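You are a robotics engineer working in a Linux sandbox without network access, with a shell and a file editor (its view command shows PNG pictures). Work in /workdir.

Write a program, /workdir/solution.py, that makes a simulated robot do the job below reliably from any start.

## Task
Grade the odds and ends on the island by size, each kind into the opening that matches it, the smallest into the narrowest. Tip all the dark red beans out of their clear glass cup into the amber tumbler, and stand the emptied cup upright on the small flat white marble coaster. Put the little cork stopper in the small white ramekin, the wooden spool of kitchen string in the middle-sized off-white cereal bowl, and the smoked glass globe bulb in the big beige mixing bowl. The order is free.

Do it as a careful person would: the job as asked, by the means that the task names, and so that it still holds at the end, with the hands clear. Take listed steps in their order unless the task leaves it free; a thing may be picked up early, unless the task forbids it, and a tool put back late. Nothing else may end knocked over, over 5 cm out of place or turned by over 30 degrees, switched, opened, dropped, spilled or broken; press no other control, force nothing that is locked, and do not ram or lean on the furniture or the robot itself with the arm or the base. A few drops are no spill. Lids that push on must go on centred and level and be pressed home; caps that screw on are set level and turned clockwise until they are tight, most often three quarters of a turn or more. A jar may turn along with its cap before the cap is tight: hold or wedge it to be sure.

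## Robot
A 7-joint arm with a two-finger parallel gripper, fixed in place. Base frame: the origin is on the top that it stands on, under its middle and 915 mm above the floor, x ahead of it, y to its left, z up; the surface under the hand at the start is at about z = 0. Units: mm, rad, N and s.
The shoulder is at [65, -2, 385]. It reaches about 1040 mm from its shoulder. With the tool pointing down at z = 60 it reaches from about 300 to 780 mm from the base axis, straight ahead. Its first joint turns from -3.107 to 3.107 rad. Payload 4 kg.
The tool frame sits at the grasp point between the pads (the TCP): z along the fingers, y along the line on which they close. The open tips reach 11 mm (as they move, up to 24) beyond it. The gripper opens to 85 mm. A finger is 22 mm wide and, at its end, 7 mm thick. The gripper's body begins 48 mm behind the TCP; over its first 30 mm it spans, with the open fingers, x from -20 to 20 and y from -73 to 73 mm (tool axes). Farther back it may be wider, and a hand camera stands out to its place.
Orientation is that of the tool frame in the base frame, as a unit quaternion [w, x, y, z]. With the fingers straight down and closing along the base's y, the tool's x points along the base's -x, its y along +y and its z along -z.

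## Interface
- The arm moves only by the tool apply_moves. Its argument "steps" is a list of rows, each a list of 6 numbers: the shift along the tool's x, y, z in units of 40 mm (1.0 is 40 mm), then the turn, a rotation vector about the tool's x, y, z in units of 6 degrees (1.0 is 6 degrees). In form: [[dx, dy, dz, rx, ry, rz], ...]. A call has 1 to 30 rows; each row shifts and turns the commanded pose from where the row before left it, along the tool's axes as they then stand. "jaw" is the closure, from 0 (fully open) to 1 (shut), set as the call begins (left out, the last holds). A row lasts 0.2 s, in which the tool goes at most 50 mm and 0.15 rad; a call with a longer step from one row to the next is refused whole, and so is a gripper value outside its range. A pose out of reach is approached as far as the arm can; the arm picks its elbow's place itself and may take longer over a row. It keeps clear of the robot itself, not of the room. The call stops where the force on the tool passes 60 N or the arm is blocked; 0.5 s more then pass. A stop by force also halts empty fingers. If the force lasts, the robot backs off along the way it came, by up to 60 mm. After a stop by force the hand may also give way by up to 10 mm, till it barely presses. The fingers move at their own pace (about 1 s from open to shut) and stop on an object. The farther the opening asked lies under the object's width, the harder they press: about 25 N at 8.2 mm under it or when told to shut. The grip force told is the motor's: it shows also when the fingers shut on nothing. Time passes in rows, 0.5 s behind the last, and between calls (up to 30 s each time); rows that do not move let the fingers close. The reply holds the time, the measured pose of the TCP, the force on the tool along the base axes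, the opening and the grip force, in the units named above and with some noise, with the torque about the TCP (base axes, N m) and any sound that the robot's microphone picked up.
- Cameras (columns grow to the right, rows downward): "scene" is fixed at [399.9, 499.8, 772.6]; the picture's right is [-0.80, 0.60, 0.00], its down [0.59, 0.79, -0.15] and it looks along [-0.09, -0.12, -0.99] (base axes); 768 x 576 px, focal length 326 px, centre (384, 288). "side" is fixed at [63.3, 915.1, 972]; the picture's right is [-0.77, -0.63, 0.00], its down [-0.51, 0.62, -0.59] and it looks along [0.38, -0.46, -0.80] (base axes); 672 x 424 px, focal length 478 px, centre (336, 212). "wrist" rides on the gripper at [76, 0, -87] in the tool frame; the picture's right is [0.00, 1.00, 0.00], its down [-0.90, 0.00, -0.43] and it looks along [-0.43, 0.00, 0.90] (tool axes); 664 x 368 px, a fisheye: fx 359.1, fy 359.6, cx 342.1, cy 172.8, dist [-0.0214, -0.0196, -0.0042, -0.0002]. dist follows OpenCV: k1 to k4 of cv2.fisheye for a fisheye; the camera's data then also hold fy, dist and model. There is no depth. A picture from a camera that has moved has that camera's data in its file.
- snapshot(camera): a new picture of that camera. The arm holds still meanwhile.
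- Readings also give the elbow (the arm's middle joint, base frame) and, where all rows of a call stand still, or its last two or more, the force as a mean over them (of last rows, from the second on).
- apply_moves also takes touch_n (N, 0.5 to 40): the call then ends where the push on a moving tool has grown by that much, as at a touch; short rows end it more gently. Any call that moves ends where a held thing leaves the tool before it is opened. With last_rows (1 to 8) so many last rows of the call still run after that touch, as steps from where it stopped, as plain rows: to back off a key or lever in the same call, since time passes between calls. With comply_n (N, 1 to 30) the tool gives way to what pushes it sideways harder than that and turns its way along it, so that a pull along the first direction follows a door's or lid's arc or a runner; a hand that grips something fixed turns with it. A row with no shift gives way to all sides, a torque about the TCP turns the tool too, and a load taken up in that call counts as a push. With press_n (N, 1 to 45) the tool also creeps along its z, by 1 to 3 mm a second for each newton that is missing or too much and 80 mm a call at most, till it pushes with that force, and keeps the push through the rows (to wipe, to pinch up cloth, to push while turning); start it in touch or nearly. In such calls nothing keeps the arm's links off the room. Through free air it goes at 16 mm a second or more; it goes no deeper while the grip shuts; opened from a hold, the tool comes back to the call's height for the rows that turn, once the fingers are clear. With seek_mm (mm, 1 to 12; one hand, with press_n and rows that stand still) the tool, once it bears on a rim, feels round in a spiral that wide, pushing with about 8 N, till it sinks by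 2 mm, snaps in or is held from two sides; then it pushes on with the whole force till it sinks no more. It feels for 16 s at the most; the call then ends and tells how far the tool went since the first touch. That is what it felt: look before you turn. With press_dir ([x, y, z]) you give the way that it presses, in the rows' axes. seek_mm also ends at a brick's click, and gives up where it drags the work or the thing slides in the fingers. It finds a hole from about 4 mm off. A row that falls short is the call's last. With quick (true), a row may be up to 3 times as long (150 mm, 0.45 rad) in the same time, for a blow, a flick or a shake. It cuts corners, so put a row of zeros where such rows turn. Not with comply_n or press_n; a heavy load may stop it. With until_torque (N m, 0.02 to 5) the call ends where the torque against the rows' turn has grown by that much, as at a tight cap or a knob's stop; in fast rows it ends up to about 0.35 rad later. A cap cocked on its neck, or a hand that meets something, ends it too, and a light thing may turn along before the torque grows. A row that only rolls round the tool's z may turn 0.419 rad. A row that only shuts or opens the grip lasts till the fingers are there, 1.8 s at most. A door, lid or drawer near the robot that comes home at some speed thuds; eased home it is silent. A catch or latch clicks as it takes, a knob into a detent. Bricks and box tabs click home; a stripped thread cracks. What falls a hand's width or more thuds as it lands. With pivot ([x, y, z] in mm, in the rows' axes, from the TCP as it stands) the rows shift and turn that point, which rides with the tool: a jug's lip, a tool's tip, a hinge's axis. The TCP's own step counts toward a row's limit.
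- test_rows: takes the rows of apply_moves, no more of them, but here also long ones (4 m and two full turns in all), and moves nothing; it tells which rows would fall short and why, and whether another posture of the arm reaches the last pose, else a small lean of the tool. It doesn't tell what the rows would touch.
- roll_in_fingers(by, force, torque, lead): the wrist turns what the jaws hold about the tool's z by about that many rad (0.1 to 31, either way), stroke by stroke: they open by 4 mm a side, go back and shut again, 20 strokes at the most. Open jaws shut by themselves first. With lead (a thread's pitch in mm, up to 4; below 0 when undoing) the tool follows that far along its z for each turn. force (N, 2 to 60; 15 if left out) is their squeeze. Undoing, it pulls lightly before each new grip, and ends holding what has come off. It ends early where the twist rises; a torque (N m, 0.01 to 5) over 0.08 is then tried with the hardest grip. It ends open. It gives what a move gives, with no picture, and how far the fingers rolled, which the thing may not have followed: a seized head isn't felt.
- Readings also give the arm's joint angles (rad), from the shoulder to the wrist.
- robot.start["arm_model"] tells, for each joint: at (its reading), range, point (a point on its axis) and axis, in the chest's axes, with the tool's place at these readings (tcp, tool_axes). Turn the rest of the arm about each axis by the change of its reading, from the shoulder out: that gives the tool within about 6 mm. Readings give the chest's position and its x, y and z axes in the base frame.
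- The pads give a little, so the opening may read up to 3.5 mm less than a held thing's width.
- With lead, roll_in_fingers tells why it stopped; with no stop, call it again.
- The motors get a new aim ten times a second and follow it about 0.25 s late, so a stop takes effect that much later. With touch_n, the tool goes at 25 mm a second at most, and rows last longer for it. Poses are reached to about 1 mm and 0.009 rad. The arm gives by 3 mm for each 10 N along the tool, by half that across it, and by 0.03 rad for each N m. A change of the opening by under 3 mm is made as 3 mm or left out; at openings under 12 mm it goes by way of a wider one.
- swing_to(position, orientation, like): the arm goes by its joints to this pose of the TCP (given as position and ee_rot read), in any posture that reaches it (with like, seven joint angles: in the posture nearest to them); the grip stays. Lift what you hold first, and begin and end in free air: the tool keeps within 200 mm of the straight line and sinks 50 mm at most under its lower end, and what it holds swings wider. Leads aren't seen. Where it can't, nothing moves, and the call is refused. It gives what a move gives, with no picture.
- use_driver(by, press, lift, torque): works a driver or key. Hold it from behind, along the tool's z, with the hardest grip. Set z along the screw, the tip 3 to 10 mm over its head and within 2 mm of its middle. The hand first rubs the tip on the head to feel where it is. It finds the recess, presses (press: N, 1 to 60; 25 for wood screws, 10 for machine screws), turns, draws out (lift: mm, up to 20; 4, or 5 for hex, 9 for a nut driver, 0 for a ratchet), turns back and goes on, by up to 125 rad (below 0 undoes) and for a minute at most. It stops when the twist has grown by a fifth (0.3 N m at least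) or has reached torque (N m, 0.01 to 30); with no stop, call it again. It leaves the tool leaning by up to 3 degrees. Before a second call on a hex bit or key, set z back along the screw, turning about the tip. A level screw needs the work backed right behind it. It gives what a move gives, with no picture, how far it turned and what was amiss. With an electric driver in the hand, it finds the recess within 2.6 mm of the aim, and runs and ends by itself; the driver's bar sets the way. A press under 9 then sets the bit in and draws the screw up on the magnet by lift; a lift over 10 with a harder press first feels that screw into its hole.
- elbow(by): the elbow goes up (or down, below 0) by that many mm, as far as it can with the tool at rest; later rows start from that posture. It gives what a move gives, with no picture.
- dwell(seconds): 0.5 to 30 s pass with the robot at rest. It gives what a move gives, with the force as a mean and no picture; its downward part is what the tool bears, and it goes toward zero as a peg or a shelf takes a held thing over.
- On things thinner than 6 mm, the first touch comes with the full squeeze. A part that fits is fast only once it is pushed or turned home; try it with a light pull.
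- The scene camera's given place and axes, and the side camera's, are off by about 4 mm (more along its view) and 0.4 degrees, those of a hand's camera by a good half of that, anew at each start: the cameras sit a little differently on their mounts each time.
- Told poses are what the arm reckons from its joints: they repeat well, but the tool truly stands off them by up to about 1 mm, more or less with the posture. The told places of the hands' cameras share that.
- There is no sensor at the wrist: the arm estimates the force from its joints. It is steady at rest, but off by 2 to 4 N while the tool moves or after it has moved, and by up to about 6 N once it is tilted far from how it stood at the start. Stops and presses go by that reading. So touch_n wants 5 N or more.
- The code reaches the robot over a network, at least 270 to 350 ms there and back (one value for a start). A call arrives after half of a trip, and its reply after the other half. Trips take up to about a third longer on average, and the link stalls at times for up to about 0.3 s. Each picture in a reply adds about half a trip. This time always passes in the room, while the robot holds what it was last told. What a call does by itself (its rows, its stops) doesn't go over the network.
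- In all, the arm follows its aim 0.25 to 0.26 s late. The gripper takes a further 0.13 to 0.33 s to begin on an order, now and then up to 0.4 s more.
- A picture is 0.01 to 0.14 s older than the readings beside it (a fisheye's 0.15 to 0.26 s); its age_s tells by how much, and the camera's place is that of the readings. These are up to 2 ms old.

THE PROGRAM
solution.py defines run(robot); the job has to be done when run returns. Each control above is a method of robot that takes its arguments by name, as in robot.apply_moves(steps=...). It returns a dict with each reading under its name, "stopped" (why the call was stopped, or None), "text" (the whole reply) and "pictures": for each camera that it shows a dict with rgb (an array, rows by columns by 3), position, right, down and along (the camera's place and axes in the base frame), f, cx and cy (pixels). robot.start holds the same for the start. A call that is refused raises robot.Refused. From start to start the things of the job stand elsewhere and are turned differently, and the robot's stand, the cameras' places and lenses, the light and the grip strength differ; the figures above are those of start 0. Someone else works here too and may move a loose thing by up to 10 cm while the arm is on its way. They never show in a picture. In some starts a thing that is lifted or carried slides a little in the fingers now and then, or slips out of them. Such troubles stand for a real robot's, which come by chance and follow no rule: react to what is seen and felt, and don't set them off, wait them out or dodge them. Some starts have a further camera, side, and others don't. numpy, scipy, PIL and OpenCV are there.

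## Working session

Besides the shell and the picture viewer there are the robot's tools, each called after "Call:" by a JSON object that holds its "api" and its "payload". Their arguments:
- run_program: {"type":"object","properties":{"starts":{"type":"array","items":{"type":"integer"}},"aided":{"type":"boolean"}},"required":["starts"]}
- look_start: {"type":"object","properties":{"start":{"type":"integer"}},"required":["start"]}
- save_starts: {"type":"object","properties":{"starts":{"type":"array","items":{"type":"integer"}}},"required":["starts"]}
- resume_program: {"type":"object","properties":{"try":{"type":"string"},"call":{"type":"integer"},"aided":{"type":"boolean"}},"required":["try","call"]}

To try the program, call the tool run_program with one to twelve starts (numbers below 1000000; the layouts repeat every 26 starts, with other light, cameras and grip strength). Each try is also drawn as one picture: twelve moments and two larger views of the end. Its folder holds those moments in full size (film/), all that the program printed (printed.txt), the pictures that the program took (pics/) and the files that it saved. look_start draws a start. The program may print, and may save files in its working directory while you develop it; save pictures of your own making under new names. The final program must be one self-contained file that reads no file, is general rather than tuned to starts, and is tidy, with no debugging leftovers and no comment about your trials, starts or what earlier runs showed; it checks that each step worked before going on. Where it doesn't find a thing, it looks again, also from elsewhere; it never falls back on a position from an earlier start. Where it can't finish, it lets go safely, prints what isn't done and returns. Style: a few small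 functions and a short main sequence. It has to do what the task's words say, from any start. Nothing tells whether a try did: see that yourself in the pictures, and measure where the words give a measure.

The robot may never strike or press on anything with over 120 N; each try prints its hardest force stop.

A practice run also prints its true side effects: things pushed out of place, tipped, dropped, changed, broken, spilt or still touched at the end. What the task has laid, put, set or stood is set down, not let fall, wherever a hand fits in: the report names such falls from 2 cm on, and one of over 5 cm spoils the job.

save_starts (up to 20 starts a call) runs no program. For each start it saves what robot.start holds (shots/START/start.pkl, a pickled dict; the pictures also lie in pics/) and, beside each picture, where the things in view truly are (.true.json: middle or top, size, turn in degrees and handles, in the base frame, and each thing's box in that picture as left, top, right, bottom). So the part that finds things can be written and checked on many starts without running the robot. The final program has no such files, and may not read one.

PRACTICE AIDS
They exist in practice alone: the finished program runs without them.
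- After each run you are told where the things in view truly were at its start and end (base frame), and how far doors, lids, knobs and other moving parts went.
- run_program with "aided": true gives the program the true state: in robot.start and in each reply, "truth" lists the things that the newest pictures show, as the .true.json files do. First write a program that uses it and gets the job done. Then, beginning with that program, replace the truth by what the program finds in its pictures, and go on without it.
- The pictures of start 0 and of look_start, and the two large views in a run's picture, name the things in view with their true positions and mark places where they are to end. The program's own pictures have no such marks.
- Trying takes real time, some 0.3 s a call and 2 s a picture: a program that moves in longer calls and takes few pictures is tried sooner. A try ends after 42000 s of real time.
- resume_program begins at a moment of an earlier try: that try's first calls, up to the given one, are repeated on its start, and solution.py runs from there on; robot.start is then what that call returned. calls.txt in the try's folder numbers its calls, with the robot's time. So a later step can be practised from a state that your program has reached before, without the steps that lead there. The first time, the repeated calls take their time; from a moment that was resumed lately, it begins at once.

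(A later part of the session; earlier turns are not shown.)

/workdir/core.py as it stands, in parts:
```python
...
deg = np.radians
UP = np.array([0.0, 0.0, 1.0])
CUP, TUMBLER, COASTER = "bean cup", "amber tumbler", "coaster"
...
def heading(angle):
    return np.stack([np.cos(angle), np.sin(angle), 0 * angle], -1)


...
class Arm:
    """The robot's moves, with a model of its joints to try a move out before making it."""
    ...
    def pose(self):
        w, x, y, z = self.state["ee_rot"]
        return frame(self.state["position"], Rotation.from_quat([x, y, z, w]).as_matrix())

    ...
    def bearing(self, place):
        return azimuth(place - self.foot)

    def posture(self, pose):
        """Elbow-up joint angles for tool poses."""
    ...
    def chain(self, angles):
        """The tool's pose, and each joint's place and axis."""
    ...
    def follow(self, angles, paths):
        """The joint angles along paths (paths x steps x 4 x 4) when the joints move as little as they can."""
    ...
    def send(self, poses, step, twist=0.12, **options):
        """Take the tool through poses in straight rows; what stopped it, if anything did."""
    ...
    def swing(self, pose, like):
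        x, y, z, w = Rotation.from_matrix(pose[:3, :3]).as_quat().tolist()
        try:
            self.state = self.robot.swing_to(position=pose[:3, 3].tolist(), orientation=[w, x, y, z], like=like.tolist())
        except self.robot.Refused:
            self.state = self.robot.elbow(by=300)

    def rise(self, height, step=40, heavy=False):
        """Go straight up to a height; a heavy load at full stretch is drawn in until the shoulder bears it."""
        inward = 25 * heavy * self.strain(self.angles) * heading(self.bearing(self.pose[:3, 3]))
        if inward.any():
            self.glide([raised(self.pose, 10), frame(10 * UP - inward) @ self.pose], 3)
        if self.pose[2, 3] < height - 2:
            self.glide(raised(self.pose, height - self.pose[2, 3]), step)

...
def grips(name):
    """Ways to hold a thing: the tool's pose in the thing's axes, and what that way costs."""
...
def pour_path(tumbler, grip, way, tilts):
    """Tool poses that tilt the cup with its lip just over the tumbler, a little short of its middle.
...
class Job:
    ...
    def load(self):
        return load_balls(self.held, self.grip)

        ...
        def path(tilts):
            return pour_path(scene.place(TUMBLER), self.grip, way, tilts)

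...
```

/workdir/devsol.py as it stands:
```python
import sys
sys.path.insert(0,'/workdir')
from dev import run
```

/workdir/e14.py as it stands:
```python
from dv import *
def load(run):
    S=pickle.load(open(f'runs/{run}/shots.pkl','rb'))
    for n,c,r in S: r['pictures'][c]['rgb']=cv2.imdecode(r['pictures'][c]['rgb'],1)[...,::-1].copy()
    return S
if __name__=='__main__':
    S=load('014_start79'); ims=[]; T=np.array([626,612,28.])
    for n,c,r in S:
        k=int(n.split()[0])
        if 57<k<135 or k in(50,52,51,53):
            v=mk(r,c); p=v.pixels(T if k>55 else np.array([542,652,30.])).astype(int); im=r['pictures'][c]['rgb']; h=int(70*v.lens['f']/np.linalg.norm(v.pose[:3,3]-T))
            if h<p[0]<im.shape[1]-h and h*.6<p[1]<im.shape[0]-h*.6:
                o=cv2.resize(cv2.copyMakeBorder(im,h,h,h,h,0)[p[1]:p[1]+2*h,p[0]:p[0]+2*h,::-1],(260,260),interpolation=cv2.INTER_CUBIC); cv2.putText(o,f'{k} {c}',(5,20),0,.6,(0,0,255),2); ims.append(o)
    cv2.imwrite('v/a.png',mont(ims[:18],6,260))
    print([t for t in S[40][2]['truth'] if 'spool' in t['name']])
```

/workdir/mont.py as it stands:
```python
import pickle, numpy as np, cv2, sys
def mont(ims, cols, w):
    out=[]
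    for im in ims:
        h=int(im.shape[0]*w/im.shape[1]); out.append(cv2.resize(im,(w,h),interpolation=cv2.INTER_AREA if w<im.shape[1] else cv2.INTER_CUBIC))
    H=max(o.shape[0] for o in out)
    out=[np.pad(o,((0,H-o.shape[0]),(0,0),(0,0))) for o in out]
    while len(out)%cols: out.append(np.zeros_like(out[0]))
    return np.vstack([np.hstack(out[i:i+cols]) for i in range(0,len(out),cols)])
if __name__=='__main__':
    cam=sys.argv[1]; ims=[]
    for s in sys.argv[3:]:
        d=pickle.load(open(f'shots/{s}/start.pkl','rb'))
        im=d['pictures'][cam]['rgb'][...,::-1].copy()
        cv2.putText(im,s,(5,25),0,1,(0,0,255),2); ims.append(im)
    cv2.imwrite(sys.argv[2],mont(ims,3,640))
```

```bash
cd /workdir && cat > solution.py <<'E'
import sys,pickle
sys.path.insert(0,'/workdir')
from core import *
def run(robot):
    arm=Arm(robot); rng=np.random.default_rng(int(abs(robot.start['position'][1]))); D=[]
    b0=arm.bearing(arm.pose[:3,3])
    G=grips(CUP)
    for trial in range(22):
        grip=G[rng.integers(1,5)][0]
        tb=arm.foot+rng.uniform(480,880)*heading(b0+rng.uniform(-.2,.2))+110*UP
        side=deg(rng.choice([-90,-78,-65,65,78,90])); way=(side,arm.bearing(tb)+deg(rng.uniform(-30,30))+side)
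        P=pour_path(tb,grip,way,np.arange(45,133,3.0))
        q=arm.posture(P[0])
        if np.abs(q[5])>2 or np.linalg.norm(arm.chain(q)[0][:3,3]-P[0][:3,3])>3: continue
        arm.rise(300); arm.swing(P[0],q)
        if np.linalg.norm(arm.pose[:3,3]-P[0][:3,3])>5: continue
        T=[(arm.pose,arm.angles,arm.state['elbow'],'swing')]
        if trial==0:
            try: print(robot.test_rows(steps=[[0,0,0,0,0,1.0]]*3)['text'])
            except Exception as e: print(e)
        fine=[1,3][trial%2]
        for k in range(1,len(P),2):
            s=arm.send(P[k:k+2],3*[1,4][trial%2],0.009*[1,5][trial%2]); T.append((arm.pose,arm.angles,arm.state['elbow'],s))
            if s: break
        p=arm.pose; arm.state=robot.elbow(by=300); T.append((arm.pose,arm.angles,arm.state['elbow'],'elbow'))
        if trial<2: print(arm.state['text'])
        D.append(T)
    pickle.dump((D,{k:v for k,v in robot.start.items() if k!='pictures'}),open('ik.pkl','wb'))
E
```

```text
(no output)
```

Call:
{"api": "run_program", "payload": {"starts": [14,7], "aided": true}}

```text
start 14: the program ran to its end; ended at 1063 s after 396 calls; force stops 0; side effects: none; picture: runs/017_start14/film.png
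truly, at the start (base frame, mm): bean cup middle [728.0, 18.0, 50.0], turned -18.0 degrees; amber tumbler middle [435.0, -289.0, 50.0], turned 13.0 degrees; marble coaster middle [868.0, -384.0, 4.0], turned 113.0 degrees; cork stopper middle [501.0, -230.0, 17.0], turned -92.0 degrees; ramekin middle [533.0, -416.0, 20.0], turned -107.0 degrees; kitchen string spool middle [434.0, 66.0, 30.0], turned 94.0 degrees; cereal bowl middle [313.0, -397.0, 30.0], turned 85.0 degrees; smoked globe bulb middle [560.0, 157.0, 44.0], turned -79.0 degrees; mixing bowl middle [339.0, -111.0, 45.0], turned -89.0 degrees
truly, at the end (base frame, mm): bean cup middle [728.0, 18.0, 50.0], turned -18.0 degrees; amber tumbler middle [435.0, -289.0, 50.0], turned 13.0 degrees; marble coaster middle [868.0, -384.0, 4.0], turned 113.0 degrees; cork stopper middle [501.0, -230.0, 17.0], turned -92.0 degrees; ramekin middle [533.0, -416.0, 20.0], turned -107.0 degrees; kitchen string spool middle [434.0, 66.0, 30.0], turned 94.0 degrees; cereal bowl middle [313.0, -397.0, 30.0], turned 85.0 degrees; smoked globe bulb middle [560.0, 157.0, 44.0], turned -79.0 degrees; mixing bowl middle [339.0, -111.0, 45.0], turned -89.0 degrees
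every row is in reach
t: 62.2
position: [881.1, 5.5, 281.9]
ee_rot: [0.817, 0.446, 0.364, 0.018]
force: [0.6, -4.6, 0.5]
torque: [-0.46, 0.08, 0.8]
opening: 85.3
grip_force: 0.0
joint angles: [0.442, 1.62, 0.368, 0.613, 1.703, 1.381, -0.101]
elbow: [442.0, 175.0, 362.0]
out of reach, approached as far as the arm can: row 1
chest position: [-0.0, 0.0, 384.8]
chest axes: [[1.0, 0.0, 0.0], [0.0, 1.0, 0.0], [0.0, 0.0, 1.0]]
t: 98.5
position: [655.5, 66.1, 283.6]
ee_rot: [0.783, -0.462, 0.415, -0.022]
force: [-2.1, -3.3, 0.6]
torque: [-0.09, 0.18, 0.56]
opening: 85.3
grip_force: 0.2
joint angles: [-0.36, 1.227, 0.024, 1.848, 1.162, -1.796, -2.347]
elbow: [429.0, -143.8, 527.0]
out of reach, approached as far as the arm can: row 1
chest position: [-0.0, 0.0, 384.8]
chest axes: [[1.0, 0.0, 0.0], [0.0, 1.0, 0.0], [0.0, 0.0, 1.0]]

start 7: the program ran to its end; ended at 1055 s after 396 calls; force stops 0; side effects: none; picture: runs/017_start7/film.png
truly, at the start (base frame, mm): bean cup middle [885.0, -100.0, 50.0], turned -180.0 degrees; amber tumbler middle [582.0, -336.0, 50.0], turned 84.0 degrees; marble coaster middle [793.0, -265.0, 4.0], turned 106.0 degrees; cork stopper middle [653.0, -209.0, 17.0], turned -79.0 degrees; ramekin middle [556.0, -465.0, 20.0], turned 140.0 degrees; kitchen string spool middle [820.0, 59.0, 30.0], turned 5.0 degrees; cereal bowl middle [381.0, -427.0, 30.0], turned 161.0 degrees; smoked globe bulb middle [630.0, 133.0, 44.0], turned -76.0 degrees; mixing bowl middle [337.0, -190.0, 45.0], turned -92.0 degrees; slotted wooden block middle [287.0, 53.0, 85.0], turned -86.0 degrees
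truly, at the end (base frame, mm): bean cup middle [885.0, -100.0, 50.0], turned -180.0 degrees; amber tumbler middle [582.0, -336.0, 50.0], turned 84.0 degrees; marble coaster middle [793.0, -265.0, 4.0], turned 106.0 degrees; cork stopper middle [653.0, -209.0, 17.0], turned -79.0 degrees; ramekin middle [556.0, -465.0, 20.0], turned 140.0 degrees; kitchen string spool middle [820.0, 59.0, 30.0], turned 5.0 degrees; cereal bowl middle [381.0, -427.0, 30.0], turned 161.0 degrees; smoked globe bulb middle [630.0, 133.0, 44.0], turned -76.0 degrees; mixing bowl middle [337.0, -190.0, 45.0], turned -92.0 degrees
every row is in reach
t: 58.4
position: [816.3, -331.7, 283.5]
ee_rot: [0.652, -0.22, 0.638, -0.346]
force: [2.1, -1.3, -0.3]
torque: [-0.21, -0.02, -0.04]
opening: 85.2
grip_force: 0.0
joint angles: [-0.681, 1.218, -0.201, 1.468, 0.508, -1.166, -2.372]
elbow: [363.0, -253.1, 531.1]
out of reach, approached as far as the arm can: row 1
chest position: [-0.2, -0.0, 384.7]
chest axes: [[1.0, 0.0, 0.0], [0.0, 1.0, 0.0], [0.0, 0.0, 1.0]]
t: 89.0
position: [759.7, -441.6, 285.8]
ee_rot: [0.698, -0.354, 0.581, -0.222]
force: [0.9, -0.9, -0.2]
torque: [-0.1, -0.04, 0.08]
opening: 85.2
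grip_force: 0.1
joint angles: [-1.038, 1.407, -0.346, 0.892, 1.524, -1.138, -3.058]
elbow: [266.0, -360.0, 456.1]
out of reach, approached as far as the arm can: row 1
chest position: [-0.2, -0.0, 384.7]
chest axes: [[1.0, 0.0, 0.0], [0.0, 1.0, 0.0], [0.0, 0.0, 1.0]]
```

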